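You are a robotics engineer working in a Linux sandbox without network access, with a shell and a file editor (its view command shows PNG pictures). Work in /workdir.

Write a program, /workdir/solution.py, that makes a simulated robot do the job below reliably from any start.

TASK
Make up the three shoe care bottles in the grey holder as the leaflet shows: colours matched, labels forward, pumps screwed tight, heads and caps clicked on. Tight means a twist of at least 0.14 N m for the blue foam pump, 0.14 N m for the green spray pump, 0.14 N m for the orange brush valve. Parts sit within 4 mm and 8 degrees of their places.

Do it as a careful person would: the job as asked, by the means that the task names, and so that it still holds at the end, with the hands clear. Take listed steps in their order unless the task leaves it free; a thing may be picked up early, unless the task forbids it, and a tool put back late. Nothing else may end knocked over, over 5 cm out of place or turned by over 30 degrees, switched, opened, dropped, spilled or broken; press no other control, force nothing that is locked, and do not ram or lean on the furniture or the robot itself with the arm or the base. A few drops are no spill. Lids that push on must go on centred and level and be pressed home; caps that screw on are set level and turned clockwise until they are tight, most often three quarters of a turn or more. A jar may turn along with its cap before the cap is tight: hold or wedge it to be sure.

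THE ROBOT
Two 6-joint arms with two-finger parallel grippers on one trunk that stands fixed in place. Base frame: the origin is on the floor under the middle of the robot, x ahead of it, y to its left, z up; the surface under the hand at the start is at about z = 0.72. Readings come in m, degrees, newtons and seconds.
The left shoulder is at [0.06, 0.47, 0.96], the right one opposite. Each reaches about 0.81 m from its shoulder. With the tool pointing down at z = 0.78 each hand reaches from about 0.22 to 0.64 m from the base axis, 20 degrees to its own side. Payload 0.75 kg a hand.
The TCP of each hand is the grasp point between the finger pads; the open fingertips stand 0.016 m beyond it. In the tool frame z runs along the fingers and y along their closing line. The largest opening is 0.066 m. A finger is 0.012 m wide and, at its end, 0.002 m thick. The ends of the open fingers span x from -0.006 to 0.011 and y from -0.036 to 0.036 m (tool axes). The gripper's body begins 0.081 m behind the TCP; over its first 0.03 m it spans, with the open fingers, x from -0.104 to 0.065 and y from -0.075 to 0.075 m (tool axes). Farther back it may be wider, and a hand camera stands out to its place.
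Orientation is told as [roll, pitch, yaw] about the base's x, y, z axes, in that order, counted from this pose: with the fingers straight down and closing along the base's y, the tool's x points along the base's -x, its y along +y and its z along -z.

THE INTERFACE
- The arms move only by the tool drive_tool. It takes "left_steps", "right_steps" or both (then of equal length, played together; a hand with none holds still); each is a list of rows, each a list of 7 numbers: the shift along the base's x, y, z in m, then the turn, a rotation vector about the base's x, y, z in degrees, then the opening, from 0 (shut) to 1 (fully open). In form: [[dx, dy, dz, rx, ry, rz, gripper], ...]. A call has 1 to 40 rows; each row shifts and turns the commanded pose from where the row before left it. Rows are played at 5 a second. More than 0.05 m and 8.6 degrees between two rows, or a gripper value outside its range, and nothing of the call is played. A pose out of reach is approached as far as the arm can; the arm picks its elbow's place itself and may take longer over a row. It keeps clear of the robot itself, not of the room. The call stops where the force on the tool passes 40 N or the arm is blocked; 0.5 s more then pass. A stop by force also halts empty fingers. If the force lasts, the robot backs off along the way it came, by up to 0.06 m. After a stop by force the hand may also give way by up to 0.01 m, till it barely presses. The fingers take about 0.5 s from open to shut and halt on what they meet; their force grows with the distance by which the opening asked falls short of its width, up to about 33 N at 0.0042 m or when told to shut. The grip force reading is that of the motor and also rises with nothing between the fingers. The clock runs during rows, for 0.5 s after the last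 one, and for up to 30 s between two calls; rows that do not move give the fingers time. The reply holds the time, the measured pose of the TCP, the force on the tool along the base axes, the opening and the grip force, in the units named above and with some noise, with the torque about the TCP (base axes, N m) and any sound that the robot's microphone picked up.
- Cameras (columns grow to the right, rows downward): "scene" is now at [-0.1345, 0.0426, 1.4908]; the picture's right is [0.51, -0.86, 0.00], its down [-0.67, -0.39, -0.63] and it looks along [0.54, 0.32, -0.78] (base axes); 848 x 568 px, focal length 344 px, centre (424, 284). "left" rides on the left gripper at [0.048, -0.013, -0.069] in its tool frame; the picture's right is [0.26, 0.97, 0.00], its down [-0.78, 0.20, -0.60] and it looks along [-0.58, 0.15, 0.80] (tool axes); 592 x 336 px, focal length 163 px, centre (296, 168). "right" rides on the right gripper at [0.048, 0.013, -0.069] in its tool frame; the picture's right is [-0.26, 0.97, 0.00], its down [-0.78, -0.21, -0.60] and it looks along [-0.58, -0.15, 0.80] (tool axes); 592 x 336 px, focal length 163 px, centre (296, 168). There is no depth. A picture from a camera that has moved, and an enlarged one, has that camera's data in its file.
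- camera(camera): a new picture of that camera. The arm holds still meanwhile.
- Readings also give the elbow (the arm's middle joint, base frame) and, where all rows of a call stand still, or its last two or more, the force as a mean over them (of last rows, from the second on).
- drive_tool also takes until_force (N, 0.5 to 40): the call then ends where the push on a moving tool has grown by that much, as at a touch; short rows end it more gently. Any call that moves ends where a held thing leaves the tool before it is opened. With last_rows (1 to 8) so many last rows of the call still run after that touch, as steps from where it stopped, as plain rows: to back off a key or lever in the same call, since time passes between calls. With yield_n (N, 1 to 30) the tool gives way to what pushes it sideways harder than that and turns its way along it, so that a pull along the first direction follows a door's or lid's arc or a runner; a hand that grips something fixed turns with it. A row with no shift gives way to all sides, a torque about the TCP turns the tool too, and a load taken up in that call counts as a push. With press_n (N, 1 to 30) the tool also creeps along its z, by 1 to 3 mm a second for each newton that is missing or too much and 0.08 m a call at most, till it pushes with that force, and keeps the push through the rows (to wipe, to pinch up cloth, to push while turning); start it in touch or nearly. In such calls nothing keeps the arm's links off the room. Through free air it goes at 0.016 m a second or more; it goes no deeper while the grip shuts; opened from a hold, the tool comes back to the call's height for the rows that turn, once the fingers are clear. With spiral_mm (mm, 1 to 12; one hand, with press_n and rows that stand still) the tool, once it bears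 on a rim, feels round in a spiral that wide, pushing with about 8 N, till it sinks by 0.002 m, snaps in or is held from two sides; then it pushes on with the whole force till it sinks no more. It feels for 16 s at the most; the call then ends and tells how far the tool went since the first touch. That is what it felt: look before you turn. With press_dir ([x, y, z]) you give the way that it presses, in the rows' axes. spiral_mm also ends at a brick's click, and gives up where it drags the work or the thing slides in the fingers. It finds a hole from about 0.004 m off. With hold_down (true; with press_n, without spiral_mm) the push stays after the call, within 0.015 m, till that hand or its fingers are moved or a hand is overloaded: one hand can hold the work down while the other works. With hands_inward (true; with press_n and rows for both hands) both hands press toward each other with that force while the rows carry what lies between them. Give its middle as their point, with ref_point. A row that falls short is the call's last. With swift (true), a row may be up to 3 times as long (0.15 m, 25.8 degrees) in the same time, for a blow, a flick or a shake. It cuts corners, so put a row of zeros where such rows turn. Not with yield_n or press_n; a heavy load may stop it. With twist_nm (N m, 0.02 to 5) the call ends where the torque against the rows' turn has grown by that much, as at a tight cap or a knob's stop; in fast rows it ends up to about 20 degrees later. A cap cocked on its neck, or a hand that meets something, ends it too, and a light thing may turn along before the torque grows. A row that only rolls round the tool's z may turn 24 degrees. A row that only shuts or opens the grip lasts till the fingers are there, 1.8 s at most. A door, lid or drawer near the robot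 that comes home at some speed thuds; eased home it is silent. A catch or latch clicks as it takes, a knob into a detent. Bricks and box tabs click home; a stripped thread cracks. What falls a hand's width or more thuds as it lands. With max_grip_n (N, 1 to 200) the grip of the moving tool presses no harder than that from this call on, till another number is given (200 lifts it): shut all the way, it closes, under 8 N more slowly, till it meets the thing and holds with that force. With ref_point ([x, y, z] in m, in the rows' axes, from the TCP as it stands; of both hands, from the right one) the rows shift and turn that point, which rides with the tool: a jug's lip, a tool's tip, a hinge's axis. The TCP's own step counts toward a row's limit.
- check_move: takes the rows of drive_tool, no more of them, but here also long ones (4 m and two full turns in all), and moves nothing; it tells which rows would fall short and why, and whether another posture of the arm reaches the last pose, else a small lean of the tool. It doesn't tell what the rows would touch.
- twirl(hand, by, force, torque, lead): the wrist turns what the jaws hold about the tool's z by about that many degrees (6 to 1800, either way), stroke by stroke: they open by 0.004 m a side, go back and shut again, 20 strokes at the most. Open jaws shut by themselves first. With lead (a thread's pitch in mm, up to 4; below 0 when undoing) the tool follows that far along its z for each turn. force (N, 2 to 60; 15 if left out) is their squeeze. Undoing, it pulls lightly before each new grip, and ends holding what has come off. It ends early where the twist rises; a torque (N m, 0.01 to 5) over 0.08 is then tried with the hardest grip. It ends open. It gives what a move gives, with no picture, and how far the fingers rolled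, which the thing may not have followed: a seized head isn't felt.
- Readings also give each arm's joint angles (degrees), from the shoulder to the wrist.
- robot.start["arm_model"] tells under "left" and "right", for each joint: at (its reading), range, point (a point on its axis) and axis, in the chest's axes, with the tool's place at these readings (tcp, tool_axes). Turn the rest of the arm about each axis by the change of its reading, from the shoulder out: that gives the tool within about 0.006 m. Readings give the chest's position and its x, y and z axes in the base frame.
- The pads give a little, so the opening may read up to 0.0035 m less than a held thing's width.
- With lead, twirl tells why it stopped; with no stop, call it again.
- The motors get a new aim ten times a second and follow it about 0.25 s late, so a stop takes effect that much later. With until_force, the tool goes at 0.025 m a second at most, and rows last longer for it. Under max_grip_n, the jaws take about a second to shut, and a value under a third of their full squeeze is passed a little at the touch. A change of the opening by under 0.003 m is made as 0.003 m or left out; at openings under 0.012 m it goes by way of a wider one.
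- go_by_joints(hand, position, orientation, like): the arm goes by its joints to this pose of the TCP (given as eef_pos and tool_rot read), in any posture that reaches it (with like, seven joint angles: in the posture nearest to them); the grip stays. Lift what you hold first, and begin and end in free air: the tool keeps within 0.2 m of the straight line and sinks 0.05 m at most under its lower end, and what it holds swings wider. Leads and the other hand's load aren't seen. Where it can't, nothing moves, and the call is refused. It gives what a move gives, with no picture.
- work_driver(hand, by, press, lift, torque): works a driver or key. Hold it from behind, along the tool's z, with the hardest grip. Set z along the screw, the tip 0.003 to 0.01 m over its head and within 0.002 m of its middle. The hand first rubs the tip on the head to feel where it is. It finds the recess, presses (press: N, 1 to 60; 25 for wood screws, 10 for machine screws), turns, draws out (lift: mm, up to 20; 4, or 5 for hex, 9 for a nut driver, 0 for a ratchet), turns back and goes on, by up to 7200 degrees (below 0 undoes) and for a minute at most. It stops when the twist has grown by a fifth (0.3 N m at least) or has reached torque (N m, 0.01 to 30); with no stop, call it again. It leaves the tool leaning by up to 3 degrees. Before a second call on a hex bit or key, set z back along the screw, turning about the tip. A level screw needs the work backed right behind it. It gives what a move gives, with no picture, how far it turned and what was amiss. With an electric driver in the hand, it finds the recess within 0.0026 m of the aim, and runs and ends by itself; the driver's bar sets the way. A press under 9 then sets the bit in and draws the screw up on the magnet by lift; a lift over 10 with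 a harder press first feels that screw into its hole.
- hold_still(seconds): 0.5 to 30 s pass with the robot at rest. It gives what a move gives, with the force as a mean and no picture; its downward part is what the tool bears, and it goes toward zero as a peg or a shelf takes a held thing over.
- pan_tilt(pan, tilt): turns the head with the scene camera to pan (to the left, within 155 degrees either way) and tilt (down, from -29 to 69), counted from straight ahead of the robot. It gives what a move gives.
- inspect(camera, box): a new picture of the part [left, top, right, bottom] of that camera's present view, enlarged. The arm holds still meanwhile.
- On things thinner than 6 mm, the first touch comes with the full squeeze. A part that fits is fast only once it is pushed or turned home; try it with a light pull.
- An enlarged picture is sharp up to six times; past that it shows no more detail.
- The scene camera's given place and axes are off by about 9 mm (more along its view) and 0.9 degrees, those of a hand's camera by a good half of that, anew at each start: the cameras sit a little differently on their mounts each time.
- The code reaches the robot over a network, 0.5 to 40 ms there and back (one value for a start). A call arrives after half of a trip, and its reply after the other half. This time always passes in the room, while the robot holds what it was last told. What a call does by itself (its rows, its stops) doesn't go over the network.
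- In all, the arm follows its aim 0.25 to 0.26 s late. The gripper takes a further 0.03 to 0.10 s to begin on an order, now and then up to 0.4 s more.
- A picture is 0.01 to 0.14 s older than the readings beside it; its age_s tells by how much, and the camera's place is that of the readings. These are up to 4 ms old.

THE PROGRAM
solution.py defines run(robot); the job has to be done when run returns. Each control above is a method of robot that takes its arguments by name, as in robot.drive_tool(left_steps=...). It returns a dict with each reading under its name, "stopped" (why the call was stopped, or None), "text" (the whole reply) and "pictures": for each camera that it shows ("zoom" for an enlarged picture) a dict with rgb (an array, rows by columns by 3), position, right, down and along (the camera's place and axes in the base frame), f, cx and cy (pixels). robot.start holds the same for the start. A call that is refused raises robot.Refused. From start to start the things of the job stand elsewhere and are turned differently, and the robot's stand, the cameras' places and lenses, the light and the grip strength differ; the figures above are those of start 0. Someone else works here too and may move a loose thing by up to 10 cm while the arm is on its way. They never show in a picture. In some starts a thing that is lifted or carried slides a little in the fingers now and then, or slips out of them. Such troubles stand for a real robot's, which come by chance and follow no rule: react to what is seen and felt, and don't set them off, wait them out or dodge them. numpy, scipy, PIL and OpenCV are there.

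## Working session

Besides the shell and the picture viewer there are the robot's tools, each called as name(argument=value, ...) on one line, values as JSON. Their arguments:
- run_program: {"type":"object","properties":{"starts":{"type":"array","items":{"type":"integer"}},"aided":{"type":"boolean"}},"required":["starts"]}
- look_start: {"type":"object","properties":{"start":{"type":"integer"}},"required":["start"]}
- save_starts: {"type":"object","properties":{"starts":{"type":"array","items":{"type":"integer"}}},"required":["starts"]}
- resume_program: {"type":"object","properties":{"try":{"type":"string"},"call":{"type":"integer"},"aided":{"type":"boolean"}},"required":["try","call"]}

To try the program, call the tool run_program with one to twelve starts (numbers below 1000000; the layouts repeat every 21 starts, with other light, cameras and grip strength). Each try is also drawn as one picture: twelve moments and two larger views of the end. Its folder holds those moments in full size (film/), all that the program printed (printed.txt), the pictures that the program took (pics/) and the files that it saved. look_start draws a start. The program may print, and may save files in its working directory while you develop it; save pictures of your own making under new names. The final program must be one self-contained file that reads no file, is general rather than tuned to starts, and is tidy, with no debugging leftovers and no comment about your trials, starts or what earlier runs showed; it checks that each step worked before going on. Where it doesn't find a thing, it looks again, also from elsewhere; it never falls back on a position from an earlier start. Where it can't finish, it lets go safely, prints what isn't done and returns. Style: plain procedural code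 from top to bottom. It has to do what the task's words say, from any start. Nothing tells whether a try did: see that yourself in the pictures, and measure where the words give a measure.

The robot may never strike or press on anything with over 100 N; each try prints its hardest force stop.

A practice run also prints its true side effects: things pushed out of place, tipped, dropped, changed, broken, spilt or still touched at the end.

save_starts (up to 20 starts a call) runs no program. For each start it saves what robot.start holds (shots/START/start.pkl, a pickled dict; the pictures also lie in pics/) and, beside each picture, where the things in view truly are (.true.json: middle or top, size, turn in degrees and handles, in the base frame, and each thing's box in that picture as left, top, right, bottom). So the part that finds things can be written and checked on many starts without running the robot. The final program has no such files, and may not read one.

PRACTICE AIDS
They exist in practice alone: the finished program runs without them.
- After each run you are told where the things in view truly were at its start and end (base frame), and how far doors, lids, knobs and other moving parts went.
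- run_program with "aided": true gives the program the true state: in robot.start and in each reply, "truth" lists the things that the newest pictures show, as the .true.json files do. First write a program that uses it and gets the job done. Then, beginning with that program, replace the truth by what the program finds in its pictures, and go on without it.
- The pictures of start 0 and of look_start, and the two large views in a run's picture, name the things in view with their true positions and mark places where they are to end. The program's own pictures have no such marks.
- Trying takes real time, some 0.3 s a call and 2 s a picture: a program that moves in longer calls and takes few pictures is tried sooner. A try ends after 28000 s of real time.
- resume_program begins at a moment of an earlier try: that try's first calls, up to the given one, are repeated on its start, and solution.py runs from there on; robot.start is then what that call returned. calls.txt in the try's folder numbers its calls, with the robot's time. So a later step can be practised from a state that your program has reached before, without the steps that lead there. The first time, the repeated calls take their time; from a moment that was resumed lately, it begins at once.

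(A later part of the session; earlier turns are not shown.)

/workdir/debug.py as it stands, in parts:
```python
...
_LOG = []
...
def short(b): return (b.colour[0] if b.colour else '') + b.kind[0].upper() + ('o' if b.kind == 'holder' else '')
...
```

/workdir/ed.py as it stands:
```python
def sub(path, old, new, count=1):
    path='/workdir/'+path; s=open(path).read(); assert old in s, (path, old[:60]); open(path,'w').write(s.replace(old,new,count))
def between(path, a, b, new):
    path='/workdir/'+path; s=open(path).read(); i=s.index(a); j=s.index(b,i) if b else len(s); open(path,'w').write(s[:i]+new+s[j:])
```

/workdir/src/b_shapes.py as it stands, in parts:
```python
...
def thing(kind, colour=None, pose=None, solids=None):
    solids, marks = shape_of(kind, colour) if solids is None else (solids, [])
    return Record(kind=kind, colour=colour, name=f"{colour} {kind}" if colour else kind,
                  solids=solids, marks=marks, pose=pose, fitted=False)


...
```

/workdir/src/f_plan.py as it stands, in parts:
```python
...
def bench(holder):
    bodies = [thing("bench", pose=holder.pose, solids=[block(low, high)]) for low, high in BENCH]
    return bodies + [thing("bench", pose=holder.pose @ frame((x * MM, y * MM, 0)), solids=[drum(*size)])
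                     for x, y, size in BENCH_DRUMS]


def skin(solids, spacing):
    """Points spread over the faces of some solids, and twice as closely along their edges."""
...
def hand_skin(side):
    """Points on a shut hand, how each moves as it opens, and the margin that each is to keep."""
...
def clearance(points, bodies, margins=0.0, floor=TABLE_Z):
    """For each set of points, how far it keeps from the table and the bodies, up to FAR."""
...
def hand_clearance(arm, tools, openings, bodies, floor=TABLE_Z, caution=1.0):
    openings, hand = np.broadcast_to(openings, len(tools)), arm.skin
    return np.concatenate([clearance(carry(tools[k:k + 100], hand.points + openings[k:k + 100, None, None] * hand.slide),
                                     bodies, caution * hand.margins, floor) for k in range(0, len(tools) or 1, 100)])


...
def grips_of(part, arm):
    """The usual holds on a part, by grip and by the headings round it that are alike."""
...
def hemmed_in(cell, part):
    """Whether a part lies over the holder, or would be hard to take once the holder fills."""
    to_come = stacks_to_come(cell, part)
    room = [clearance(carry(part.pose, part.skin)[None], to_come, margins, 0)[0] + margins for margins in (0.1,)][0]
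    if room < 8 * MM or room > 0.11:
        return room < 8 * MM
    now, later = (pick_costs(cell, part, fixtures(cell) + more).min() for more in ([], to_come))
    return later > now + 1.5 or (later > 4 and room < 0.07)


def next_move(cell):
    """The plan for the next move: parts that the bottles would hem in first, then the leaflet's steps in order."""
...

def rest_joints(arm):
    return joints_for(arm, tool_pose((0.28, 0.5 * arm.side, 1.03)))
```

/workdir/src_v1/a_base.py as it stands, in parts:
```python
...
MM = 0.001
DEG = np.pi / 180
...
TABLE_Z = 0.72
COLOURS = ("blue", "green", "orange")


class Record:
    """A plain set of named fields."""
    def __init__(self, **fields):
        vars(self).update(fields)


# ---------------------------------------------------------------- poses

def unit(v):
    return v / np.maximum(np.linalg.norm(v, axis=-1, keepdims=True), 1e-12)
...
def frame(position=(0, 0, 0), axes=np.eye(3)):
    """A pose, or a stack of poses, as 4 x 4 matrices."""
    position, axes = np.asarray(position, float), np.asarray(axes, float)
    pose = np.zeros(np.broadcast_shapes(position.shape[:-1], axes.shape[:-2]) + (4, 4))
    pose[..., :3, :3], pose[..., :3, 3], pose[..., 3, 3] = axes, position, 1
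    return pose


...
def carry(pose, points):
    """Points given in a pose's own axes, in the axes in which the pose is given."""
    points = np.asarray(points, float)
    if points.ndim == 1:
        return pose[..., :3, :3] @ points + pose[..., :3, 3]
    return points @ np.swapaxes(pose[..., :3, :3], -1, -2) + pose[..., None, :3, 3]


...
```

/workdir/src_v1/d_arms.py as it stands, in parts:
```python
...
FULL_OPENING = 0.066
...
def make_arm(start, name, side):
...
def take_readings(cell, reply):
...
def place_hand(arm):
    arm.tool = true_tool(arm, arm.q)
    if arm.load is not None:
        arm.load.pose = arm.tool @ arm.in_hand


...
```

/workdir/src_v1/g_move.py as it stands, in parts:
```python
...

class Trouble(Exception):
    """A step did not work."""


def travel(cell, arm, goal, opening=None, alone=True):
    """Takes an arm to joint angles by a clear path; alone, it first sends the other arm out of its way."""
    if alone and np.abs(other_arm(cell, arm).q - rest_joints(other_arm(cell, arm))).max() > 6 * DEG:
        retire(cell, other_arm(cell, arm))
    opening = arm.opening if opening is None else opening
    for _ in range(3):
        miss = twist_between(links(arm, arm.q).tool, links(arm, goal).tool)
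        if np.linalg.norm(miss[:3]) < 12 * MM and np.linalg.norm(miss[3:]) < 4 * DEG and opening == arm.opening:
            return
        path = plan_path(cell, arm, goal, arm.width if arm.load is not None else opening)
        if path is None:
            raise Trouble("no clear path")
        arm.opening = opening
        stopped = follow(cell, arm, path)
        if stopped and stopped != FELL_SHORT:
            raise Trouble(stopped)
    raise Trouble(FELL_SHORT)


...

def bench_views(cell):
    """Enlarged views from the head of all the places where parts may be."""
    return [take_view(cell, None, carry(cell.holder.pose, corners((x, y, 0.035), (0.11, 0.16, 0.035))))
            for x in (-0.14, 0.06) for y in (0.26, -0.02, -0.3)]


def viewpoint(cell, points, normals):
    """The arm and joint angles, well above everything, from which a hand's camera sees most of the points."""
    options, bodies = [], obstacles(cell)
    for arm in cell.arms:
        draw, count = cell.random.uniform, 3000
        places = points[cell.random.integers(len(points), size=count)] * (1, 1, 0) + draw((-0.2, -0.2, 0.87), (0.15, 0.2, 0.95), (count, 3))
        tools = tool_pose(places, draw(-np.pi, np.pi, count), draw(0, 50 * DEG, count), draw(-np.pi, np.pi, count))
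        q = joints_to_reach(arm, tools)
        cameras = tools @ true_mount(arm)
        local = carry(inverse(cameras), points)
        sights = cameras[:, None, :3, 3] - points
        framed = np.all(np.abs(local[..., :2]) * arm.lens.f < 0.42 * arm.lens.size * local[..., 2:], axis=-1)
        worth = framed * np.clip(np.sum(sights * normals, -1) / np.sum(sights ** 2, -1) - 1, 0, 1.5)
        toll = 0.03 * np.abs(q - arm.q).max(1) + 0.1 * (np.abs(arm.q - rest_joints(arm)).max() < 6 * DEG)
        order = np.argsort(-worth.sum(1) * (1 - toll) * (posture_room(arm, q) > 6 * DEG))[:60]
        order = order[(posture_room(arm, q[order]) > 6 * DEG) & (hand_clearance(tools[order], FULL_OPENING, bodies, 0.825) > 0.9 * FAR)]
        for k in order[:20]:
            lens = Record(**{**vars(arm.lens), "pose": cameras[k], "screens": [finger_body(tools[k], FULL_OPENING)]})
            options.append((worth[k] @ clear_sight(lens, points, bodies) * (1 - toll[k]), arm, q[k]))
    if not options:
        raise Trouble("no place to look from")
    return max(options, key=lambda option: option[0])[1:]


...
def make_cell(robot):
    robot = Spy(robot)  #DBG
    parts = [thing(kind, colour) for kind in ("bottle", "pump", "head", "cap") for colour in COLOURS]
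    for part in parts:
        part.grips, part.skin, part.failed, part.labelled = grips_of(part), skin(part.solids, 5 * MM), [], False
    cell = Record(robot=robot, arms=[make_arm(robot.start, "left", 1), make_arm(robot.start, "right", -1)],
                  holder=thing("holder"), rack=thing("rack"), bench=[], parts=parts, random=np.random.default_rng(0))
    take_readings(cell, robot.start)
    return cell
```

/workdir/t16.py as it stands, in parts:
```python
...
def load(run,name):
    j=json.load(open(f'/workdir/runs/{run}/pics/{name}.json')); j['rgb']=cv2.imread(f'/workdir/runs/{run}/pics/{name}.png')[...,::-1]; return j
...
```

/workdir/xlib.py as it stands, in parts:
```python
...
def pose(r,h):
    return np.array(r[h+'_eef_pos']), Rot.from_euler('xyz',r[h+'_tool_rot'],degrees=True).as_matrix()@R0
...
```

```bash
cd /workdir; cat src/h_handle.py exph.py exp11.py exp12.py exp10.py; cat debug.py
```

```text
# ---------------------------------------------------------------- taking and placing

SEAT_HEIGHT = dict(bottle=5.7 * MM, pump=89 * MM, head=28.3 * MM, cap=18 * MM)
PARENT = dict(pump="bottle", head="pump", cap="pump")


def part_named(cell, kind, colour):
    return next(part for part in cell.parts if (part.kind, part.colour) == (kind, colour))


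def parent_of(cell, part):
    return part_named(cell, PARENT[part.kind], part.colour) if part.kind in PARENT else cell.holder


def seat_of(cell, part, above=0.0):
    """Where a part is to end, or a height above that."""
    across = 0.075 * (1 - COLOURS.index(part.colour)) if part.kind == "bottle" else 0
    return parent_of(cell, part).pose @ frame((0, across, SEAT_HEIGHT[part.kind] + above))


def tool_for(arm, pose, like=None):
    """The tool pose that gives the load this pose; a round load is turned to keep the tool like another pose."""
    turns = np.arange(0, 360, 360 if arm.load.kind == "bottle" else 0.25) * DEG
    tools = pose @ frame(axes=about(2, turns)) @ inverse(arm.in_hand)
    return tools[np.einsum("nij,ij->n", tools[:, :3, :3], (arm.tool if like is None else like)[:3, :3]).argmax()]


def watch_place(cell, worker, points):
    """Joint angles at which the idle hand's camera sees the points from the side of the working hand's."""
    arm, count, draw = other_arm(cell, worker), 8000, cell.random.uniform
    bearing, dip, distance = draw(-np.pi, np.pi, count), draw(5 * DEG, 55 * DEG, count), draw(0.2, 0.55, count)
    axes = about(2, bearing) @ about(1, np.pi / 2 + dip)
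    askew = about(2, draw(-np.pi, np.pi, count)) @ about(0, draw(-0.45, 0.3, count)) @ about(1, draw(-0.3, 0.3, count))
    cameras = frame(points.mean(0) - axes[..., 2] * distance[:, None], axes @ askew)
    tools = cameras @ inverse(true_mount(arm))
    q = joints_to_reach(arm, tools)
    own = heading(points.mean(0) - (worker.tool @ true_mount(worker))[:3, 3])
    worth = (0.25 + np.abs(np.sin(bearing - own))) * np.cos(dip) / (0.25 + distance) * (1 - 0.06 * np.abs(q - arm.q).max(1))
    usable = np.flatnonzero((posture_room(arm, q) > 6 * DEG) & (tools[:, 2, 3] > 0.84) & (tools[:, 2, 2] < 0.1))
    order = usable[np.argsort(-worth[usable])][:300]
    keep_off = obstacles(cell) + [hand_body(worker, 45)] + limb_bodies(worker)
    screens = obstacles(cell, worker.load, parent_of(cell, worker.load)) + [hand_body(worker)] + limb_bodies(worker)
    options = []
    for k in order[hand_clearance(tools[order], FULL_OPENING, keep_off, 0.8) > 0.9 * FAR][::3][:50]:
        lens = Record(**{**vars(arm.lens), "pose": cameras[k], "screens": [finger_body(tools[k], FULL_OPENING)]})
        options.append((worth[k] * clear_sight(lens, points, screens).mean() ** 2, k))
    log("watch", len(usable), *[np.array([w, int(bearing[k] / DEG), int(dip[k] / DEG), distance[k]]) for w, k in sorted(options)[::-1][:2]], "own", int(own / DEG))  #DBG
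    return [q[k] for _, k in sorted(options)[::-1][:6]]


def post_watcher(cell, worker, points):
    """Brings the idle hand to where it can watch the points, if there is such a place."""
    arm = other_arm(cell, worker)
    for goal in watch_place(cell, worker, points):
        if plan_path(cell, arm, goal, FULL_OPENING) is not None:
            travel(cell, arm, goal, FULL_OPENING, alone=False)
            refine(cell, [take_view(cell, arm)])
            return


def watch(cell, part, points):
    """Looks closely at a part and the points, from both hands."""
    points = np.vstack([points, carry(part.pose, part.solids[0].points)])
    points = points.mean(0) + 1.25 * (points - points.mean(0))
    return refine(cell, [take_view(cell, arm, points) for arm in cell.arms], [part])


def take(cell, part, plan):
    arm, grip, width = cell.arms[plan.arm], part.grips.tools[plan.grip, plan.start], part.grips.width[plan.grip]
    openings = np.minimum(width + 2 * GAP + np.arange(6, -1, -1) * 3 * MM, FULL_OPENING)
    tools = part.pose @ grip @ frame(np.outer((0, 0.02, 0.04), -UP))
    rooms = np.array([hand_clearance(tools, each, obstacles(cell, part), 0.7).min() for each in openings])
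    opening = openings[np.minimum(rooms, (openings - width) / 2).argmax()]
    travel(cell, arm, joints_to_reach(arm, part.pose @ grip @ frame((0, 0, -BACK_OFF))), opening)
    refine(cell, [take_view(cell, arm)], [part])
    near = (carry(inverse(grip), part.skin)[:, 2].min() - 22 * MM).clip(-0.05, -0.015)
    move_straight(cell, arm, part.pose @ grip @ frame((0, 0, near)))
    refine(cell, [take_view(cell, arm)], [part])
    log("near", round(near, 3), tw(twist_between(part.pose @ grip @ frame((0, 0, near)), arm.tool)), "opening", opening)  #DBG
    move_straight(cell, arm, part.pose @ grip)
    settle(cell, arm, part.pose @ grip, PAD, 0.8 * MM)
    log("at grip", tw(twist_between(part.pose @ grip, arm.tool)))  #DBG
    set_opening(cell, arm, 0, max_grip_n=200)
    in_hand = inverse(arm.tool) @ part.pose
    centre = carry(in_hand, carry(grip, PAD))
    axis = in_hand[:3, 0 if part.kind == "bottle" and abs(in_hand[1, 0]) < 0.5 else 1]
    square = swing(in_hand[:3, 2], in_hand[:3, 2] * (1, 0, 1))
    if part.kind == "bottle":
        square = swing(square @ axis, square @ axis * (1, 0, 1)) @ square
    arm.load, arm.in_hand = part, motion(np.r_[0, -centre[1], 0, turn_vector(square)], centre) @ in_hand
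    move_straight(cell, arm, shifted(arm.tool, 0.04 * UP))
    refine(cell, [take_view(cell, arm)], [part])
    log("in hand", tw(twist_between(inverse(grip), arm.in_hand)))  #DBG
    arm.grip_width = arm.width
    return arm


def let_go(cell, arm, back=BACK_OFF):
    arm.load = None
    set_opening(cell, arm, min(arm.width + 2 * GAP + 2 * MM, FULL_OPENING))
    move_straight(cell, arm, arm.tool @ frame((0, 0, -back)))


def put_down(cell, arm, pose, like):
    part = arm.load
    travel(cell, arm, joints_to_reach(arm, tool_for(arm, shifted(pose, 0.03 * UP), like)))
    refine(cell, [take_view(cell, arm)], [part])
    move_straight(cell, arm, tool_for(arm, shifted(pose, -3 * MM * UP)), 0.006, free=False)
    log("put down", tw(twist_between(pose, part.pose))[:3])  #DBG
    let_go(cell, arm)
    part.pose = motion(np.r_[0, 0, 0, turn_vector(swing(part.pose[:3, 2], part.pose[:3, 2] * ((1, 1, 0) if part.kind == "pump" else UP)))], core(part)) @ part.pose
    part.pose = shifted(part.pose, (TABLE_Z - carry(part.pose, hull_points(part))[:, 2].min()) * UP)
    refine(cell, [take_view(cell, arm)], [part])


def off_seat(cell, part, point=(0, 0, 0)):
    """How far a point of a part's axis is off its place on the seat, and how far the part leans."""
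    local = inverse(seat_of(cell, part)) @ part.pose
    return carry(local, point) - point, angle_between(local[:3, 2], UP)


def line_up(cell, arm, above, points, within, end=0.0):
    """Brings the load to a height above its seat, with a place on its axis plumb over the seat."""
    part = arm.load
    for _ in range(4):
        settle(cell, arm, tool_for(arm, seat_of(cell, part, above)), carry(arm.in_hand, end * UP), 0.85 * within)
        seen = watch(cell, part, points)
        miss, lean = off_seat(cell, part, end * UP)
        log("line up", (miss / MM).round(2), round(lean / DEG, 2), "calls", cell.robot.n)  #DBG
        if seen and np.linalg.norm(miss[:2]) < within and lean < 1.8 * DEG:
            return True
    return False


def plan_stroke(cell, pump):
    """The arm, and its tool poses in the pump's axes, for the best clockwise stroke on the collar."""
    bodies, best = obstacles(cell, pump, parent_of(cell, pump)), Record(merit=0)
    headings = -np.arange(0, 720, 4) * DEG
    for arm, lean in itertools.product(cell.arms, np.array([0, 10, -10, 15, -15, 20, -20, 25, -25, 30, -30, 35, 40, 50]) * DEG):
        grips = tool_pose(0.0095 * UP, headings, lean) @ frame(-PAD)
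        tools = frame(pump.pose[:3, 3]) @ grips
        q = joints_to_reach(arm, np.stack([tools, tools @ frame((0, 0, -0.05))]))
        good = (posture_room(arm, q).min(0) > 4 * DEG) & np.r_[True, np.abs(np.diff(q[0], axis=0)).max(1) < 9 * DEG]
        if good.sum() * 4 > best.merit:
            good[good] = hand_clearance(tools[good], 0.0352 + 2 * GAP, bodies) > 4 * MM
        runs = np.split(np.arange(len(good)), np.flatnonzero(~good))
        run = max(runs, key=len)[1:]
        run = run[max(len(run) - 46, 0) // 2:][:46]
        merit = 4 * len(run) * np.cos(lean) ** 4
        if merit > best.merit:
            best = Record(merit=merit, arm=arm, grips=grips[run], lean=lean)
    return best
def bring(cell,part):
    for n in range(4):
        plan=plan_move(cell,part,seat_of(cell,part)); log('PLAN',part.name,round(plan.cost,1),'arm',plan.arm,'lean',round(part.grips.lean[plan.grip]/DEG),'w',part.grips.width[plan.grip],plan.final)
        arm=take(cell,part,plan); compare(cell,'lifted',[part]); like=plan.pose@part.grips.tools[plan.grip,plan.end]
        if plan.final: return arm,like
        put_down(cell,arm,plan.pose,like); compare(cell,'put',[part])
def lower(cell,arm,h,step=.004):
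    part=arm.load; move_straight(cell,arm,tool_for(arm,seat_of(cell,part,h)),step,free=False); m=off_seat(cell,part); log('down',h,m[0]/MM,round(m[1]/DEG,2),'F',arm.force); return m[0][2]
def renew(cell):
    for p in cell.parts: p.solids,p.marks=shape_of(p.kind,p.colour); p.grips=grips_of(p)
    return cell
def push(cell,arm,q0,point,force):
    ch=links(arm,q0); tau=joint_loads(ch,carry(ch.tool,point),-force*UP); mid,band=dead_band(arm,q0)
    aim=mid+tau/STIFFNESS+band*np.clip(tau/.3,-1,1)
    return play(cell,arm,np.array([(arm.aim+aim)/2,aim,aim,aim]))
def run(robot):
    cell=renew(restore(robot,'021_start19',721))
    for part in (cell.parts[6],cell.parts[7]):
        arm,like=bring(cell,part); pump=parent_of(cell,part)
        travel(cell,arm,joints_to_reach(arm,tool_for(arm,seat_of(cell,part,.03),like)))
        pts=carry(pump.pose,corners(np.array([0,0,.025]),np.array([.018,.018,.025])))
        post_watcher(cell,arm,pts); watch(cell,part,pts); compare(cell,'hover',[part]); checkpoint(cell,'hover')
        line_up(cell,arm,.014,pts,.8*MM); compare(cell,'lined',[part]); checkpoint(cell,'lined')
        for h in (.009,.005,.001):
            lower(cell,arm,h,.003); compare(cell,'down',[part,pump])
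        watch(cell,part,pts); point=arm.in_hand[:3,3]
        for f in (2,4,6,8,10,13,16,20):
            st=push(cell,arm,joints_to_reach(arm,tool_for(arm,seat_of(cell,part,off_seat(cell,part)[0][2]))),point,f); m=off_seat(cell,part); log('PUSH',f,m[0]/MM,round(m[1]/DEG,2),'F',arm.force,st); compare(cell,'push',[part,pump])
        watch(cell,part,pts); push(cell,arm,arm.q,point,0)
        let_go(cell,arm); watch(cell,part,pts); compare(cell,'placed',[part]); m=off_seat(cell,part); log('seat',m[0]/MM,m[1]/DEG)
        retire(cell,other_arm(cell,arm)); checkpoint(cell,'placed')
def push(cell,arm,q0,point,force):
    ch=links(arm,q0); tau=joint_loads(ch,carry(ch.tool,point),-force*UP); mid,band=dead_band(arm,q0)
    aim=mid+tau/STIFFNESS+band*np.clip(tau/.3,-1,1)
    return play(cell,arm,np.array([(arm.aim+aim)/2,aim,aim,aim]))
def run(robot):
    cell=renew(restore(robot,'022_start19',881))
    cell.parts[6].pose=None
    for part in (cell.parts[10],cell.parts[11]):
        if part is cell.parts[11]: part.colour='blue'; kk=part_named(cell,'pump','blue'); part.colour='orange'; globals()['parent_of']=lambda c,p: kk
        arm,like=bring(cell,part); pump=parent_of(cell,part)
        travel(cell,arm,joints_to_reach(arm,tool_for(arm,seat_of(cell,part,.04),like)))
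        pts=carry(pump.pose,corners(np.array([0,0,.035]),np.array([.018,.018,.025])))
        post_watcher(cell,arm,pts); watch(cell,part,pts); compare(cell,'hover',[part]); checkpoint(cell,'hover')
        line_up(cell,arm,.032,pts,1.5*MM); lower(cell,arm,.014); line_up(cell,arm,.012,pts,.8*MM); compare(cell,'lined',[part]); checkpoint(cell,'lined')
        if part is cell.parts[11]: pump.pose=shifted(pump.pose,(0,.0025,0))
        for h in (.009,.005,.001):
            lower(cell,arm,h,.003); compare(cell,'down',[part,pump])
        point=arm.in_hand[:3,3]
        for f in (2,4,6,8,10,13,16,20):
            st=push(cell,arm,joints_to_reach(arm,tool_for(arm,seat_of(cell,part,off_seat(cell,part)[0][2]))),point,f); m=off_seat(cell,part); text=cell.reply['text']; log('PUSH',f,m[0]/MM,round(m[1]/DEG,2),'F',arm.force,st); compare(cell,'push',[part,pump])
            if 'heard' in text: break
        push(cell,arm,arm.q,point,0); watch(cell,part,pts)
        let_go(cell,arm); watch(cell,part,pts); compare(cell,'placed',[part]); m=off_seat(cell,part); log('seat',m[0]/MM,m[1]/DEG)
        retire(cell,other_arm(cell,arm)); checkpoint(cell,'placed')
def run(robot):
    cell=renew(restore(robot,'020_start19',644))
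    for pump,force,opt in ((cell.parts[4],200,dict(twist_nm=.2)),(cell.parts[3],200,None)):
        pump.pose=seat_of(cell,pump,.001 if opt else 0)
        S=plan_stroke(cell,pump); arm=S.arm; log('STROKE',arm.name,S.lean/DEG,len(S.grips)*4)
        base=frame(pump.pose[:3,3]); T=base@S.grips
        travel(cell,arm,joints_to_reach(arm,T[0]@frame((0,0,-.05))),.05); refine(cell,[take_view(cell,arm)],[pump])
        base=frame(pump.pose[:3,3]); T=base@S.grips; move_straight(cell,arm,T[0])
        def state(k,path,st):
            tt=true_things(cell); t=tt.get(pump.name); b=tt.get(pump.colour+' bottle') or {}; ch=links(arm,arm.q); tw5=ch.axes[5]@arm.torque
            log('S',4*k,'yaw',t and t['yaw'],'z',t and t['centre'][2],'b',b.get('yaw'),b.get('tilt'),'lag',((path[-1]-arm.q)/DEG).round(1),'pos',((carry(arm.tool,PAD)-carry(T[0],PAD))/MM).round(1),'F',arm.force,'Tz',arm.torque[2],'t5 %.2f'%tw5,st or '')
        for n in range(2 if opt else 1):
            settle(cell,arm,T[0],PAD,1*MM); set_opening(cell,arm,0,max_grip_n=force); log('GRIP',n,arm.width,cell.reply[arm.name+'_grasp_force'])
            if opt:
                path=joints_to_reach(arm,shifted(T[1:],-.001*UP)); aims,lead=led_aims(arm,path); st=play(cell,arm,np.vstack([aims,aims[-1],aims[-1]]),**opt); state(len(T),path,st); k=len(T)
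                k=int(np.abs(path-arm.q).sum(1).argmin())+1; log('reached',k*4)
            else:
                for k in range(1,min(len(T),22)):
                    path=joints_to_reach(arm,T[k:k+1]); aims,lead=led_aims(arm,path); st=play(cell,arm,np.vstack([aims,aims[-1],aims[-1]])); state(k,path,st)
            set_opening(cell,arm,.045); state(k,path,'open')
            if opt and n==0: follow(cell,arm,joints_to_reach(arm,T[:k+1][::-1][::2])); follow(cell,arm,joints_to_reach(arm,T[0]))
        move_straight(cell,arm,arm.tool@frame((0,0,-.05))); refine(cell,[take_view(cell,arm)],[pump]); compare(cell,'screwed',[pump]); log('seat',off_seat(cell,pump)[0]/MM)
        checkpoint(cell,'screwed')
import pickle, time as _time
np.set_printoptions(precision=2, suppress=True, linewidth=170, formatter={'float': lambda v: '%g' % round(v, 2)})
_LOG = []
def log(*a):
    if not _LOG: _LOG.append(open('log.txt', 'w', buffering=1))
    print(*a, file=_LOG[0])
def tw(t): return np.r_[t[:3] / MM, t[3:] / DEG].round(1)
KNOWN = ('time:', 'chest ', 'head pan') + tuple(a + '_' + b for a in ('left', 'right') for b in ('eef_pos', 'tool_rot', 'ft_force', 'wrist_torque', 'width', 'grasp_force', 'joint angles', 'elbow', 'mean force')) + ('left joints allow', 'right joints allow')
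def trace(cell, arm, what, n, options):
    r = cell.reply
    extra = [l for l in r['text'].splitlines() if not l.startswith(KNOWN + ('stopped in', 'stops so far')) and l.strip()]
    log(f"  #{cell.robot.n} {r['time']:6.1f} {arm.name[0]} {n:2d}", (arm.tool[:3, 3] / MM).round(1), 'w%.1f' % (arm.width / MM), 'g', r[arm.name + '_grasp_force'], 'F', arm.force, 'T', arm.torque, options or '', r['stopped'] or '', *extra)
class Spy:
    def __init__(self, robot, n=0): self.robot, self.n, self.start, self.Refused, self.moves = robot, n, robot.start, robot.Refused, []
    def __getattr__(self, name):
        def call(**k):
            r = getattr(self.robot, name)(**k); self.n += 1
            if name == 'drive_tool':
                with open('moves.pkl', 'ab') as f: pickle.dump((self.n, k, {a: b for a, b in r.items() if a not in ('truth', 'pictures')}), f)
            return r
        return call
import sys, types
_m = types.ModuleType('recmod'); _m.Record = Record; Record.__module__ = 'recmod'; sys.modules['recmod'] = _m
def checkpoint(cell, name=''):
    spy = cell.robot; cell.robot = None
    pickle.dump(cell, open(f'cp{spy.n}.pkl', 'wb')); cell.robot = spy; log('CHECKPOINT', spy.n, name)
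def restore(robot, run, n):
    cell = pickle.load(open(f'/workdir/runs/{run}/cp{n}.pkl', 'rb')); cell.robot = Spy(robot, n); return cell
def overlay(view, bodies, others=[], k=1, reach=1.5):
    im = cv2.resize(view.rgb, None, fx=k, fy=k, interpolation=cv2.INTER_CUBIC)[..., ::-1].copy()
    e = edge_residuals(view, bodies, others, reach)
    for p, m, s in zip(e.pixels, e.miss, e.scale):
        col = (255, 0, 255) if np.isnan(m) else (0, 255, 255) if abs(m) < max(1.25, .8 * s) else (0, 0, 255)
        x, y = np.round((p + .5) * k - .5).astype(int); im[max(y, 0):y + 2, max(x, 0):x + 2] = col
    return im
def grid(ims, cols, path='/workdir/v/a.png'):
    h = max(i.shape[0] for i in ims); w = max(i.shape[1] for i in ims); o = []
    for i in ims:
        c = np.zeros((h, w, 3), 'uint8'); c[:i.shape[0], :i.shape[1]] = i; o.append(c)
    while len(o) % cols: o.append(np.zeros_like(o[0]))
    cv2.imwrite(path, np.vstack([np.hstack(o[i:i + cols]) for i in range(0, len(o), cols)]))
def short(b): return (b.colour[0] if b.colour else '') + b.kind[0].upper() + ('o' if b.kind == 'holder' else '')
def note_fit(cell, views, shown, result, hands, head, movers):
    cell.fits = getattr(cell, 'fits', 0) + 1
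    big = [f"{short(b)}{tw(m.twist)}" for b, m in zip(shown, movers) if np.abs(tw(m.twist)).max() > 0.7]
    log(f"FIT {cell.fits}", *[f"{a.name[0]}{tw(h.twist)}" for a, h in hands.items()], 's%s' % tw(head.twist) if head.members else '', ' '.join(f"{short(b)}:{int(a)}/{int(n)}" for b, a, n in zip(shown, result.agreed, result.expected) if n > 0), *big)
    if getattr(cell, 'draw', True): grid([overlay(v, shown) for v in views], 2 if len(views) < 5 else 3, f'fit{cell.fits:03d}.jpg')
def note_guess(cell, part, own, result, k):
    log('  guess', part.name, 'view', k, (core(part) / MM).round(0), part.pose[:3, 2], 'own %.2f' % own.share[0], 'all %d/%d' % (result.agreed[0], result.expected[0]))
def true_things(cell):
    truth = cell.robot.camera(camera='scene').get('truth') or []; out = {}
    for t in truth:
        n = t['name']; c = [k for k in COLOURS if k in n]
        kind = 'bottle' if 'bottle' in n else 'cap' if 'cap' in n else 'head' if ('head' in n or 'button' in n) else 'pump' if ('pump' in n or 'valve' in n) else None
        if c and kind and 'size' in t and not (kind == 'bottle' and t['size'][2] > 0.11): out[c[0] + ' ' + kind] = t
        if n == 'yellow tray': out['H'] = np.array([t['centre'][0] + .063, t['centre'][1] - .375, .72])
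    return out
def compare(cell, tag='', only=None):
    T = true_things(cell)
    if 'H' in T: cell.H = T['H']
    if not hasattr(cell, 'H'): return T
    out = []
    for p in only or cell.parts:
        t = T.get(p.name)
        if t and p.pose is not None:
            h = hull_points(p); mid = carry(inverse(cell.holder.pose) @ p.pose, (h.max(0) + h.min(0)) / 2)
            e = f"{short(p)}{((mid - (np.array(t['centre']) - cell.H)) / MM).round(1)}"
            if p.kind == 'bottle': e += 'y%.0f' % (wrap(heading((inverse(cell.holder.pose) @ p.pose)[:3, 0]) - (t['yaw'] + 90) * DEG) / DEG)
            if only: e += f" true{((np.array(t['centre']) - cell.H) / MM).round(1)} yaw{t['yaw']} tilt{t['tilt']} mine tilt%.1f" % (np.arccos(p.pose[2, 2]) / DEG)
            out.append(e)
    log('TRUTH', tag, *out); return T
def snap(cell, name, arm=None, points=None):
    v = take_view(cell, arm, points); cv2.imwrite(name + '.jpg', v.rgb[..., ::-1]); return v
```

```bash
cd /workdir; cat mock.py t9.py build.py dev.py ed.py; cat exp6.py exp7.py exp8.py | head -90
```

```text
"""Offline stand-in for the robot: my own kinematics, servo and a painter's renderer. Only for catching bugs."""
from dev import *
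import copy
LY=pickle.load(open('/workdir/layouts.pkl','rb'))
START=pickle.load(open('/workdir/shots/0/start.pkl','rb'))
RGB=dict(blue=(45,85,175),green=(45,130,55),orange=(225,120,45),white=(240,240,235),dark=(45,45,48),light=(245,245,245))
PALE=dict(blue=(140,175,225),green=(135,195,140),orange=(240,180,125))
class Mock:
    class Refused(Exception): pass
    def __init__(s,lay,seed=0):
        s.r=r=np.random.default_rng(seed); H,ps=LY[lay]; s.t=0
        s.holder=thing('holder',pose=frame(H)); s.rack=thing('rack',pose=frame(H+(-.073,-.225,0))); s.bench=bench(s.holder)
        s.parts=[thing(k,c,ps[f'{c} {k}'].copy()) for k in ('bottle','pump','head','cap') for c in COLOURS]
        for p in s.parts: p.skin=skin(p.solids,4*MM); p.screw=0; p.on=False
        s.arms=[make_arm(START,'left',1),make_arm(START,'right',-1)]
        for a in s.arms:
            a.state=r.normal(size=30)*CALIBRATION_SIGMA*.6; a.state[BASE]=0; a.state[LOCAL]=0; a.friction=r.uniform(.8,1.2,6)
            a.q=joints_for(a,read_tool(START,a.name)); a.cmd=links(a,a.aim+r.normal(size=6)*.2*DEG).tool; a.width=FULL_OPENING; a.grip=0; place_hand(a)
        s.err=motion(r.normal(size=6)*np.r_[[5*MM]*3,[.5*DEG]*3],np.array([-.13,.04,1.49])); s.lens=lens_of(START['pictures']['scene']); s.hits={}
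        s.start={**s.reply(),'pictures':START['pictures']}
    def reply(s,stopped=None,text=''):
        d=dict(time=s.t,stopped=stopped,text=text,pictures={})
        for a in s.arms:
            T=links(a,a.q).tool; y,p,r=Rotation.from_matrix(T[:3,:3]@np.diag([-1,1,-1.])).as_euler('ZYX',degrees=True)
            d.update({a.name+'_eef_pos':T[:3,3].round(4),a.name+'_tool_rot':np.round([r,p,y],1),a.name+'_width':a.width,a.name+'_grasp_force':a.grip,a.name+'_ft_force':np.zeros(3),a.name+'_wrist_torque':np.zeros(3)})
        return d
    def pan_tilt(s,pan,tilt):
        s.lens.pose=frame(s.lens.pose[:3,3],about(2,pan*DEG)@about(1,tilt*DEG)@np.array([[0,0,1.],[-1,0,0],[0,-1,0]])); return s.reply()
    def hold_still(s,seconds): s.t+=seconds; return s.reply()
    def camera(s,camera): return s.inspect(camera,None)
    def inspect(s,camera,box):
        a=next((a for a in s.arms if a.name==camera),None); L=a.lens if a else s.lens
        read=links(a,a.q).tool@a.mount if a else L.pose; true=a.tool@true_mount(a) if a else s.err@L.pose
        k=L.size[0]/(box[2]-box[0]) if box else 1; c=((L.centre+.5)-(box[:2] if box else 0))*k
        v=Record(pose=true,f=L.f*k,centre=c-.5,size=L.size); im=np.full((L.size[1],L.size[0],3),(185,180,168),np.uint8); todo=[]
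        for b in [s.holder,s.rack]+s.parts+s.bench[4:8]+[thing('hand',pose=x.tool,solids=(finger_shape if x is a else hand_shape)(x.width)) for x in s.arms]:
            for p in b.solids:
                col=(PALE if b.kind=='cap' else RGB).get(p.tone,RGB['dark'] if b.kind=='hand' else (70,70,70) if b.kind=='holder' else (225,225,222))
                if b.kind=='holder' and p.tone: col=(95,95,97)
                P=carry(b.pose,p.points); items=[(P,col)]
                if p is b.solids[-1 if b.kind=='bottle' else 0]: items+=[(carry(b.pose,m.points),RGB[m.tone]) for m in b.marks if (carry(inverse(b.pose),true[:3,3])-m.points.mean(0))@m.normal>0]
                if b.kind=='bottle' and p is b.solids[0] and carry(inverse(b.pose),true[:3,3])[0]<-.021: items+=[(carry(b.pose,panel(-21,-17,17,z0,z1,'').points),RGB['white']) for z0,z1 in((10,38),(64,76))]
                todo.append((np.linalg.norm(P.mean(0)-true[:3,3])+.2*(b.kind=='holder')*(P[:,2].max()<.73)+.03*(b.kind=='holder'),items))
        for _,items in sorted(todo,key=lambda t:-t[0]):
            for P,col in items:
                px,d=project(v,P); px=px[d>.012]
                if len(px)>2: cv2.fillConvexPoly(im,cv2.convexHull((np.clip(px,-3e4,3e4)*16).round().astype(np.int32)),col,cv2.LINE_AA,4)
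        pic=dict(rgb=im,position=read[:3,3],right=read[:3,0],down=read[:3,1],along=read[:3,2],f=v.f,cx=c[0],cy=c[1]); s.t+=.1
        return dict(pictures={'zoom' if box else camera:pic},text='',stopped=None)
    def seat(s,p):
        par=s.holder if p.kind=='bottle' else next(b for b in s.parts if b.colour==p.colour and b.kind==PARENT[p.kind])
        return par.pose@frame((0,.075*(1-COLOURS.index(p.colour))*(p.kind=='bottle'),SEAT_HEIGHT[p.kind]))
    def drive_tool(s,left_steps=None,right_steps=None,**o):
        a=s.arms[left_steps is None]; rows=np.array(left_steps or right_steps); text=''
        assert len(rows)<=40 and np.linalg.norm(rows[:,:3],axis=1).max()<=.05 and np.linalg.norm(rows[:,3:6],axis=1).max()<=8.6 and 0<=rows[:,6].min() and rows[:,6].max()<=1
        for row in rows:
            s.t+=.2; a.cmd=frame(a.cmd[:3,3]+row[:3],turn(row[3:6]*DEG)@a.cmd[:3,:3]); aim=joints_for(a,a.cmd); mid,band=dead_band(a,a.q)
            q0=a.q; q1=np.clip(a.q,aim+a.q-mid-band,aim+a.q-mid+band); p=a.load
            for f in np.linspace(0,1,9)[1:] if p else [1]:
                last=a.q; z0=p and p.pose[2,3]; a.q=q0+f*(q1-q0); place_hand(a)
                if p and p.pose[2,3]<z0-1e-5 and p.pose[2,3]<.93:
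                    rel=(inverse(s.seat(p))@p.pose)[:3,3]
                    if carry(p.pose,hull_points(p))[:,2].min()<TABLE_Z-3e-4 or (np.hypot(*rel[:2])<.004 and rel[2]<-3e-4):
                        a.q=last; place_hand(a); text='click' if p.kind in('head','cap') and np.hypot(*rel[:2])<.004 else ''; break
            w=row[6]*FULL_OPENING
            if p and w>a.width+1e-3:
                a.load=None; a.grip=0; rel=(inverse(s.seat(p))@p.pose)
                if np.hypot(*rel[:2,3])<.004 and rel[2,3]<.02: p.pose=s.seat(p); p.on=True
                else:
                    p.pose=motion(np.r_[0,0,0,turn_vector(swing(p.pose[:3,2],p.pose[:3,2]*((1,1,0) if p.kind=='pump' else UP)))],core(p))@p.pose
                    p.pose=shifted(p.pose,(TABLE_Z-carry(p.pose,hull_points(p))[:,2].min())*UP)
            if a.load is None:
                if w<a.width:
                    for b in s.parts:
                        P=carry(inverse(a.tool)@b.pose,b.skin); P=P[(np.abs(P[:,0]-.0032)<.006)&(P[:,2]<.0165)&(P[:,2]>0)&(np.abs(P[:,1])<a.width/2+.001)]
                        if len(P) and np.ptp(P[:,1])>w:
                            w=np.ptp(P[:,1]); a.load=b; a.grip=33; a.in_hand=frame((0,-(P[:,1].max()+P[:,1].min())/2,0))@inverse(a.tool)@b.pose; place_hand(a); break
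                a.width=w
            for b in [s.holder,s.rack]+s.parts+s.bench:
                if b is not a.load and np.linalg.norm(b.pose[:3,3]-a.tool[:3,3])<.6:
                    c=clearance(carry(a.tool,HAND_POINTS+a.width*HAND_SLIDE)[None],[b],floor=0)[0]
                    if c<-.5*MM: s.hits[b.name]=min(s.hits.get(b.name,0),round(c/MM,1))
        s.t+=.5; return s.reply(text=text)
if __name__=='__main__':
    os.makedirs('/workdir/v/m'+sys.argv[2],exist_ok=True); os.chdir('/workdir/v/m'+sys.argv[2])
    if sys.argv[1]!='-': exec(open('/workdir/'+sys.argv[1]).read())
    m=Mock(int(sys.argv[2])); t=time.time()
    try: run(m)
    finally: print('lay',sys.argv[2],'cpu %.0f'%(time.time()-t),'robot %.0f'%m.t,'hits',m.hits,'on',[short(p) for p in m.parts if p.on])
from dev import *
LY=pickle.load(open('layouts.pkl','rb'))
print(len(HAND_POINTS))
start=pickle.load(open('shots/0/start.pkl','rb'))
def make(s):
    H,ps=LY[s]
    cell=Record(arms=[make_arm(start,'left',1),make_arm(start,'right',-1)],holder=thing('holder',pose=frame(H)),rack=thing('rack',pose=frame(H+(-.073,-.225,0))),parts=[thing(k,c,ps[f'{c} {k}']) for k in ('bottle','pump','head','cap') for c in COLOURS])
    cell.bench=bench(cell.holder)
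    for p in cell.parts: p.grips=G[p.name]; p.failed=[]
    return cell
G={f'{c} {k}':grips_of(thing(k,c)) for k in ('bottle','pump','head','cap') for c in COLOURS}
def goal_of(cell,p):
    return cell.holder.pose@frame((0,.075*(1-COLOURS.index(p.colour)),dict(bottle=3,pump=3+90,head=3+88+29,cap=3+88+18)[p.kind]*MM))
if __name__=='__main__':
  for k in ('bottle','pump','head','cap'): print(k,(G['blue '+k].lean/DEG).round().tolist())
  for s in map(int,sys.argv[1:]):
    cell=make(s); t=time.time(); out=[]
    for p in cell.parts:
        txt=short(p)+':'
        for n in range(3):
            plan=plan_move(cell,p,goal_of(cell,p))
            if plan is None: txt+='NONE'; break
            txt+='%s%d%s(%.1f)'%('LR'[plan.arm],round(p.grips.lean[plan.grip]/DEG),'' if p.grips.fits[plan.grip] else 'w%d'%(p.grips.width[plan.grip]*1000),plan.cost); p.pose=plan.pose
            if plan.final: break
        p.pose=goal_of(cell,p); out.append(txt)
    print(s,' '.join(out),'%.0fs'%(time.time()-t),flush=True)
import glob,sys,re
final='final' in sys.argv
src=''.join(open(f).read() for f in sorted(glob.glob('/workdir/src/*.py')))
if final:
    src=''.join(l for l in src.splitlines(True) if '#DBG' not in l)
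else:
    src+='\n\n'+open('/workdir/debug.py').read()
    for a in sys.argv[1:]: src+='\n\n'+open(a).read()
open('/workdir/solution.py','w').write(src); print(len(src.splitlines()),'lines')
import glob,pickle,sys,time,json,os
exec(''.join(open(f).read() for f in sorted(glob.glob('/workdir/src/*.py')))+'\n'+open('/workdir/debug.py').read())
def truth_things(truth):
    out={}
    for t in truth:
        n=t['name']; c=[k for k in COLOURS if k in n]
        if not c: continue
        kind='bottle' if 'bottle' in n else 'cap' if 'cap' in n else 'head' if ('head' in n or 'button' in n) else 'pump' if ('pump' in n or 'valve' in n) else None
        if kind is None or 'size' not in t: continue
        if kind=='bottle' and t['size'][2]>0.11: continue
        b=thing(kind,c[0]); b.truth=t
        b.pose=frame(np.array(t['centre'])-UP*t['size'][2]/2,about(2,(t['yaw']+90)*DEG))
        out[b.name]=b
    return out
def sub(path, old, new, count=1):
    path='/workdir/'+path; s=open(path).read(); assert old in s, (path, old[:60]); open(path,'w').write(s.replace(old,new,count))
def between(path, a, b, new):
    path='/workdir/'+path; s=open(path).read(); i=s.index(a); j=s.index(b,i) if b else len(s); open(path,'w').write(s[:i]+new+s[j:])
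def bring(cell,part):
    for n in range(4):
        plan=plan_move(cell,part,seat_of(cell,part)); log('PLAN',part.name,round(plan.cost,1),'arm',plan.arm,'lean',round(part.grips.lean[plan.grip]/DEG),'w',part.grips.width[plan.grip],plan.final)
        arm=take(cell,part,plan); compare(cell,'lifted',[part]); like=plan.pose@part.grips.tools[plan.grip,plan.end]
        if plan.final: return arm,like
        put_down(cell,arm,plan.pose,like); compare(cell,'put',[part])
def run(robot):
    cell=make_cell(robot); survey(cell); compare(cell,'survey')
    checkpoint(cell,'survey')
    for part in cell.parts[:3]:
        arm,like=bring(cell,part)
        travel(cell,arm,joints_to_reach(arm,tool_for(arm,seat_of(cell,part,RISE['bottle']),like)))
        pts=carry(seat_of(cell,part,.04),corners(0,np.array([.021,.021,.006])))
        post_watcher(cell,arm,pts); watch(cell,part,pts); compare(cell,'hover',[part]); checkpoint(cell,'hover')
        for n in range(4):
            line_up(cell,arm,.0385,pts,.35*MM); compare(cell,'lined',[part])
            move_straight(cell,arm,tool_for(arm,seat_of(cell,part,.028)),.003,free=False); m=off_seat(cell,part); log('down',m[0]/MM,m[1]/DEG); compare(cell,'down',[part])
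            if m[0][2]<.031: break
            move_straight(cell,arm,tool_for(arm,seat_of(cell,part,.042)),.005,free=False)
        else: return
        for h in (.012,-.002,-.006):
            move_straight(cell,arm,tool_for(arm,seat_of(cell,part,h)),.005,free=False); m=off_seat(cell,part); log('down',h,m[0]/MM,m[1]/DEG)
        compare(cell,'bottom',[part])
        let_go(cell,arm); part.pose=seat_of(cell,part); watch(cell,part,pts); compare(cell,'placed',[part]); log('seat',off_seat(cell,part)[0]/MM)
        retire(cell,other_arm(cell,arm)); checkpoint(cell,'placed')
def run(robot):
    cell=restore(robot,'015_start19',196); arm=cell.arms[1]; r=np.random.default_rng(1)
    move_straight(cell,arm,shifted(arm.tool,.04*UP))
    def tests(arm,tag):
        q0=arm.q.copy(); a0=arm.aim.copy(); log('T',tag,q0/DEG,weight_loads(arm,q0)); E=[]
        for n in range(10): take_readings(cell,robot.hold_still(seconds=.5+r.uniform(0,.4))); E.append((arm.q-q0)/DEG)
        log('T still\n',np.array(E).T[[2,4]]); E=[]
        for n in range(10): play(cell,arm,a0[None]); E.append((arm.q-q0)/DEG)
        log('T zero\n',np.array(E).T[[2,4]]); E=[]
        for n in range(20): play(cell,arm,(a0+(n+1)*.08*DEG*(np.arange(6)==4))[None]); E.append((arm.q-q0)/DEG)
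        log('T j4\n',np.array(E).T[[2,4]]); E=[]
        for n in range(8): take_readings(cell,robot.hold_still(seconds=.5+r.uniform(0,.4))); E.append((arm.q-q0)/DEG)
        log('T still\n',np.array(E).T[[2,4]])
    tests(arm,'loaded lean10')
    for lean in (10,40):
        left=cell.arms[0]; travel(cell,left,joints_to_reach(left,tool_pose((.45,.25,.9),-.5,lean*DEG)),alone=False); tests(left,f'empty lean{lean}')
def run(robot):
    if isinstance(robot,globals().get('Mock',int)):
        cell=make_cell(robot); survey(cell)
        for a,b in zip(cell.parts[:3],robot.parts): a.pose=seat_of(cell,a); b.pose=robot.seat(b)
    else: cell=renew(restore(robot,'015_start19',249))
    for part in cell.parts[3:6]:
        arm,like=bring(cell,part); bottle=parent_of(cell,part)
        travel(cell,arm,joints_to_reach(arm,tool_for(arm,seat_of(cell,part,.09),like)))
        pts=carry(bottle.pose,corners(np.array([0,0,.098]),np.array([.018,.018,.012])))
        post_watcher(cell,arm,pts); watch(cell,part,pts); compare(cell,'hover',[part]); checkpoint(cell,'hover')
        line_up(cell,arm,.086,pts,2.5*MM,-.064)
        lower(cell,arm,.04,.008); watch(cell,part,pts); lower(cell,arm,.018)
        line_up(cell,arm,.016,pts,.9*MM); compare(cell,'lined',[part]); checkpoint(cell,'lined')
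        for h in (.01,.005,0,-.005): lower(cell,arm,h)
        watch(cell,part,pts); compare(cell,'down',[part]); log('seat',off_seat(cell,part)[0]/MM); checkpoint(cell,'down')
        let_go(cell,arm); watch(cell,part,pts); compare(cell,'placed',[part]); m=off_seat(cell,part); log('seat',m[0]/MM,m[1]/DEG)
        retire(cell,other_arm(cell,arm)); checkpoint(cell,'placed')
```

View /workdir/start0/pics/000_scene.png

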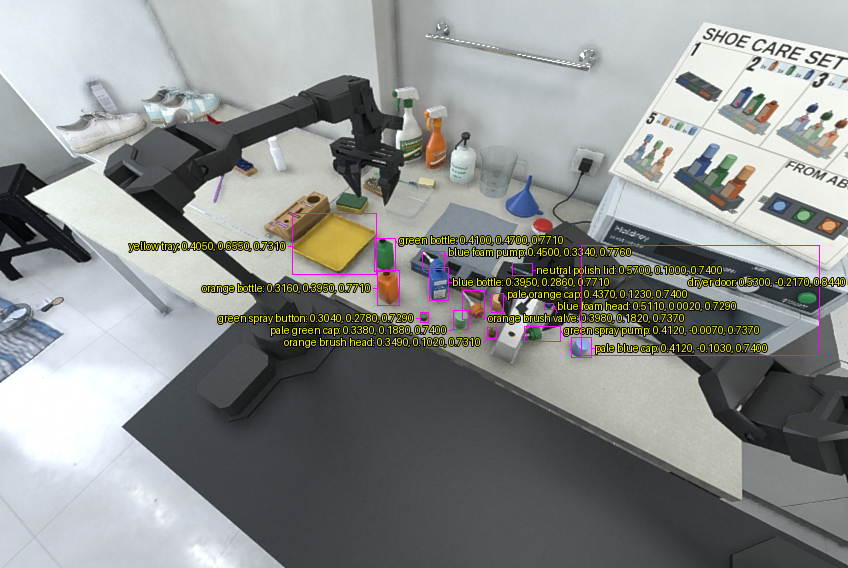

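```bash
cd /workdir; python3 - <<'E'
from ed import *
sub('src/a_base.py','COLOURS = ("blue", "green", "orange")\n','COLOURS = ("blue", "green", "orange")\nKINDS = ("bottle", "pump", "head", "cap")\n')
sub('src/a_base.py','''        vars(self).update(fields)
''','''        vars(self).update(fields)


class Trouble(Exception):
    """A step did not work."""
''')
sub('src/f_plan.py','room = [clearance(carry(part.pose, part.skin)[None], to_come, margins, 0)[0] + margins for margins in (0.1,)][0]','room = clearance(carry(part.pose, part.skin)[None], to_come, 0.1, 0)[0] + 0.1')
between('src/g_move.py','class Trouble(Exception)','def travel','')
between('src/g_move.py','def rest_joints(arm)','def bench_views','')
sub('src/g_move.py','hand_clearance(tools[order], FULL_OPENING, bodies, 0.825)','hand_clearance(arm, tools[order], FULL_OPENING, bodies, 0.825)')
between('src/g_move.py','    parts = [thing(kind, colour) for kind in ("bottle"',None,'''    arms = [make_arm(robot.start, "left", 1), make_arm(robot.start, "right", -1)]
    parts = [thing(kind, colour) for kind in KINDS for colour in COLOURS]
    for arm in arms:
        arm.skin = hand_skin(arm.side)
    for part in parts:
        part.grips, part.skin = grips_of(part, arms[0]), skin(part.solids, 5 * MM)
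        part.failed, part.troubles, part.labelled, part.upset = [], 0, False, False
    cell = Record(robot=robot, arms=arms, holder=thing("holder"), rack=thing("rack"), bench=[], parts=parts,
                  random=np.random.default_rng(0))
    take_readings(cell, robot.start)
    return cell
''')
E
cat > t9.py <<'E'
from dev import *
LY=pickle.load(open('/workdir/layouts.pkl','rb'))
start=pickle.load(open('/workdir/shots/0/start.pkl','rb'))
def make(s):
    H,ps=LY[s]
    cell=make_cell(Record(start=start,Refused=Exception))
    cell.holder.pose=frame(H); cell.rack.pose=frame(H+(-.073,-.225,0)); cell.bench=bench(cell.holder)
    for p in cell.parts: p.pose=ps[p.name].copy()
    for a in cell.arms: a.q=rest_joints(a); place_hand(a)
    return cell
def lean_of(T): return round(np.arccos(-T[2,2])/DEG)
if __name__=='__main__':
  _LOG.append(sys.stdout)
  for s in map(int,sys.argv[1:]):
    cell=make(s); t=time.time(); out=[]; tmax=0
    for n in range(40):
        if all(p.fitted for p in cell.parts): break
        t1=time.time()
        try: plan=next_move(cell)
        except Trouble as e: out.append('TROUBLE '+str(e)); break
        tmax=max(tmax,time.time()-t1); p=plan.part
        out.append('%s%s%s:%s%d/%d%s(%.1f)'%(short(p),'' if plan.final else '~','' if plan.lift is None else 'P',plan.arm.name[0],lean_of(p.pose@plan.hold),lean_of(plan.tool),'' if p.kind!='pump' or plan.width>.03 else 'w%d'%(plan.width*1000),plan.cost))
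        p.pose=plan.pose; p.fitted=plan.final
    print(s,len(out),' '.join(out),'%.0fs max %.0f'%(time.time()-t,tmax),flush=True)
E
export OMP_NUM_THREADS=1 OPENBLAS_NUM_THREADS=1; time python3 t9.py 19 9
```

```text
Traceback (most recent call last):
  File "/workdir/t9.py", line 13, in <module>
    _LOG.append(sys.stdout)
    ^^^^
NameError: name '_LOG' is not defined

real	0m0.923s
user	0m0.427s
sys	0m0.175s
```

```bash
cd /workdir; sed -i 's/  _LOG.append(sys.stdout)/  import dev; dev._LOG.append(sys.stdout)/' t9.py; mv src/h_handle.py h_handle_old.py; export OMP_NUM_THREADS=1 OPENBLAS_NUM_THREADS=1; time python3 t9.py 19 9
```

```text
19 13 bB:l20/20(0.5) gB:r40/40(0.8) oB:r20/20(0.3) bP:r20/70(1.2) gP:r10/80(1.3) oP~:r33/30(6.4) oP:r10/80(1.2) bH:l20/20(1.3) gH:l30/30(1.5) oH:l50/50(2.2) bC:r40/40(2.0) gC:r30/30(0.4) oC:r20/20(0.3) 11s max 6
9 14 bB:l20/20(0.2) gB:l30/30(1.2) oB:r50/50(1.4) bP:r27/60(2.9) gP~:r18/10w12(8.7) gP:r40/50(1.0) oP:r30/60(3.4) bH~:r10/10(4.2) bH:l10/10(0.7) gH:r20/20(1.3) oH:l40/40(1.6) bC:l20/20(0.3) gC:r20/20(0.3) oC:r10/10(0.2) 20s max 8
real	0m36.412s
user	0m34.973s
sys	0m0.552s
```

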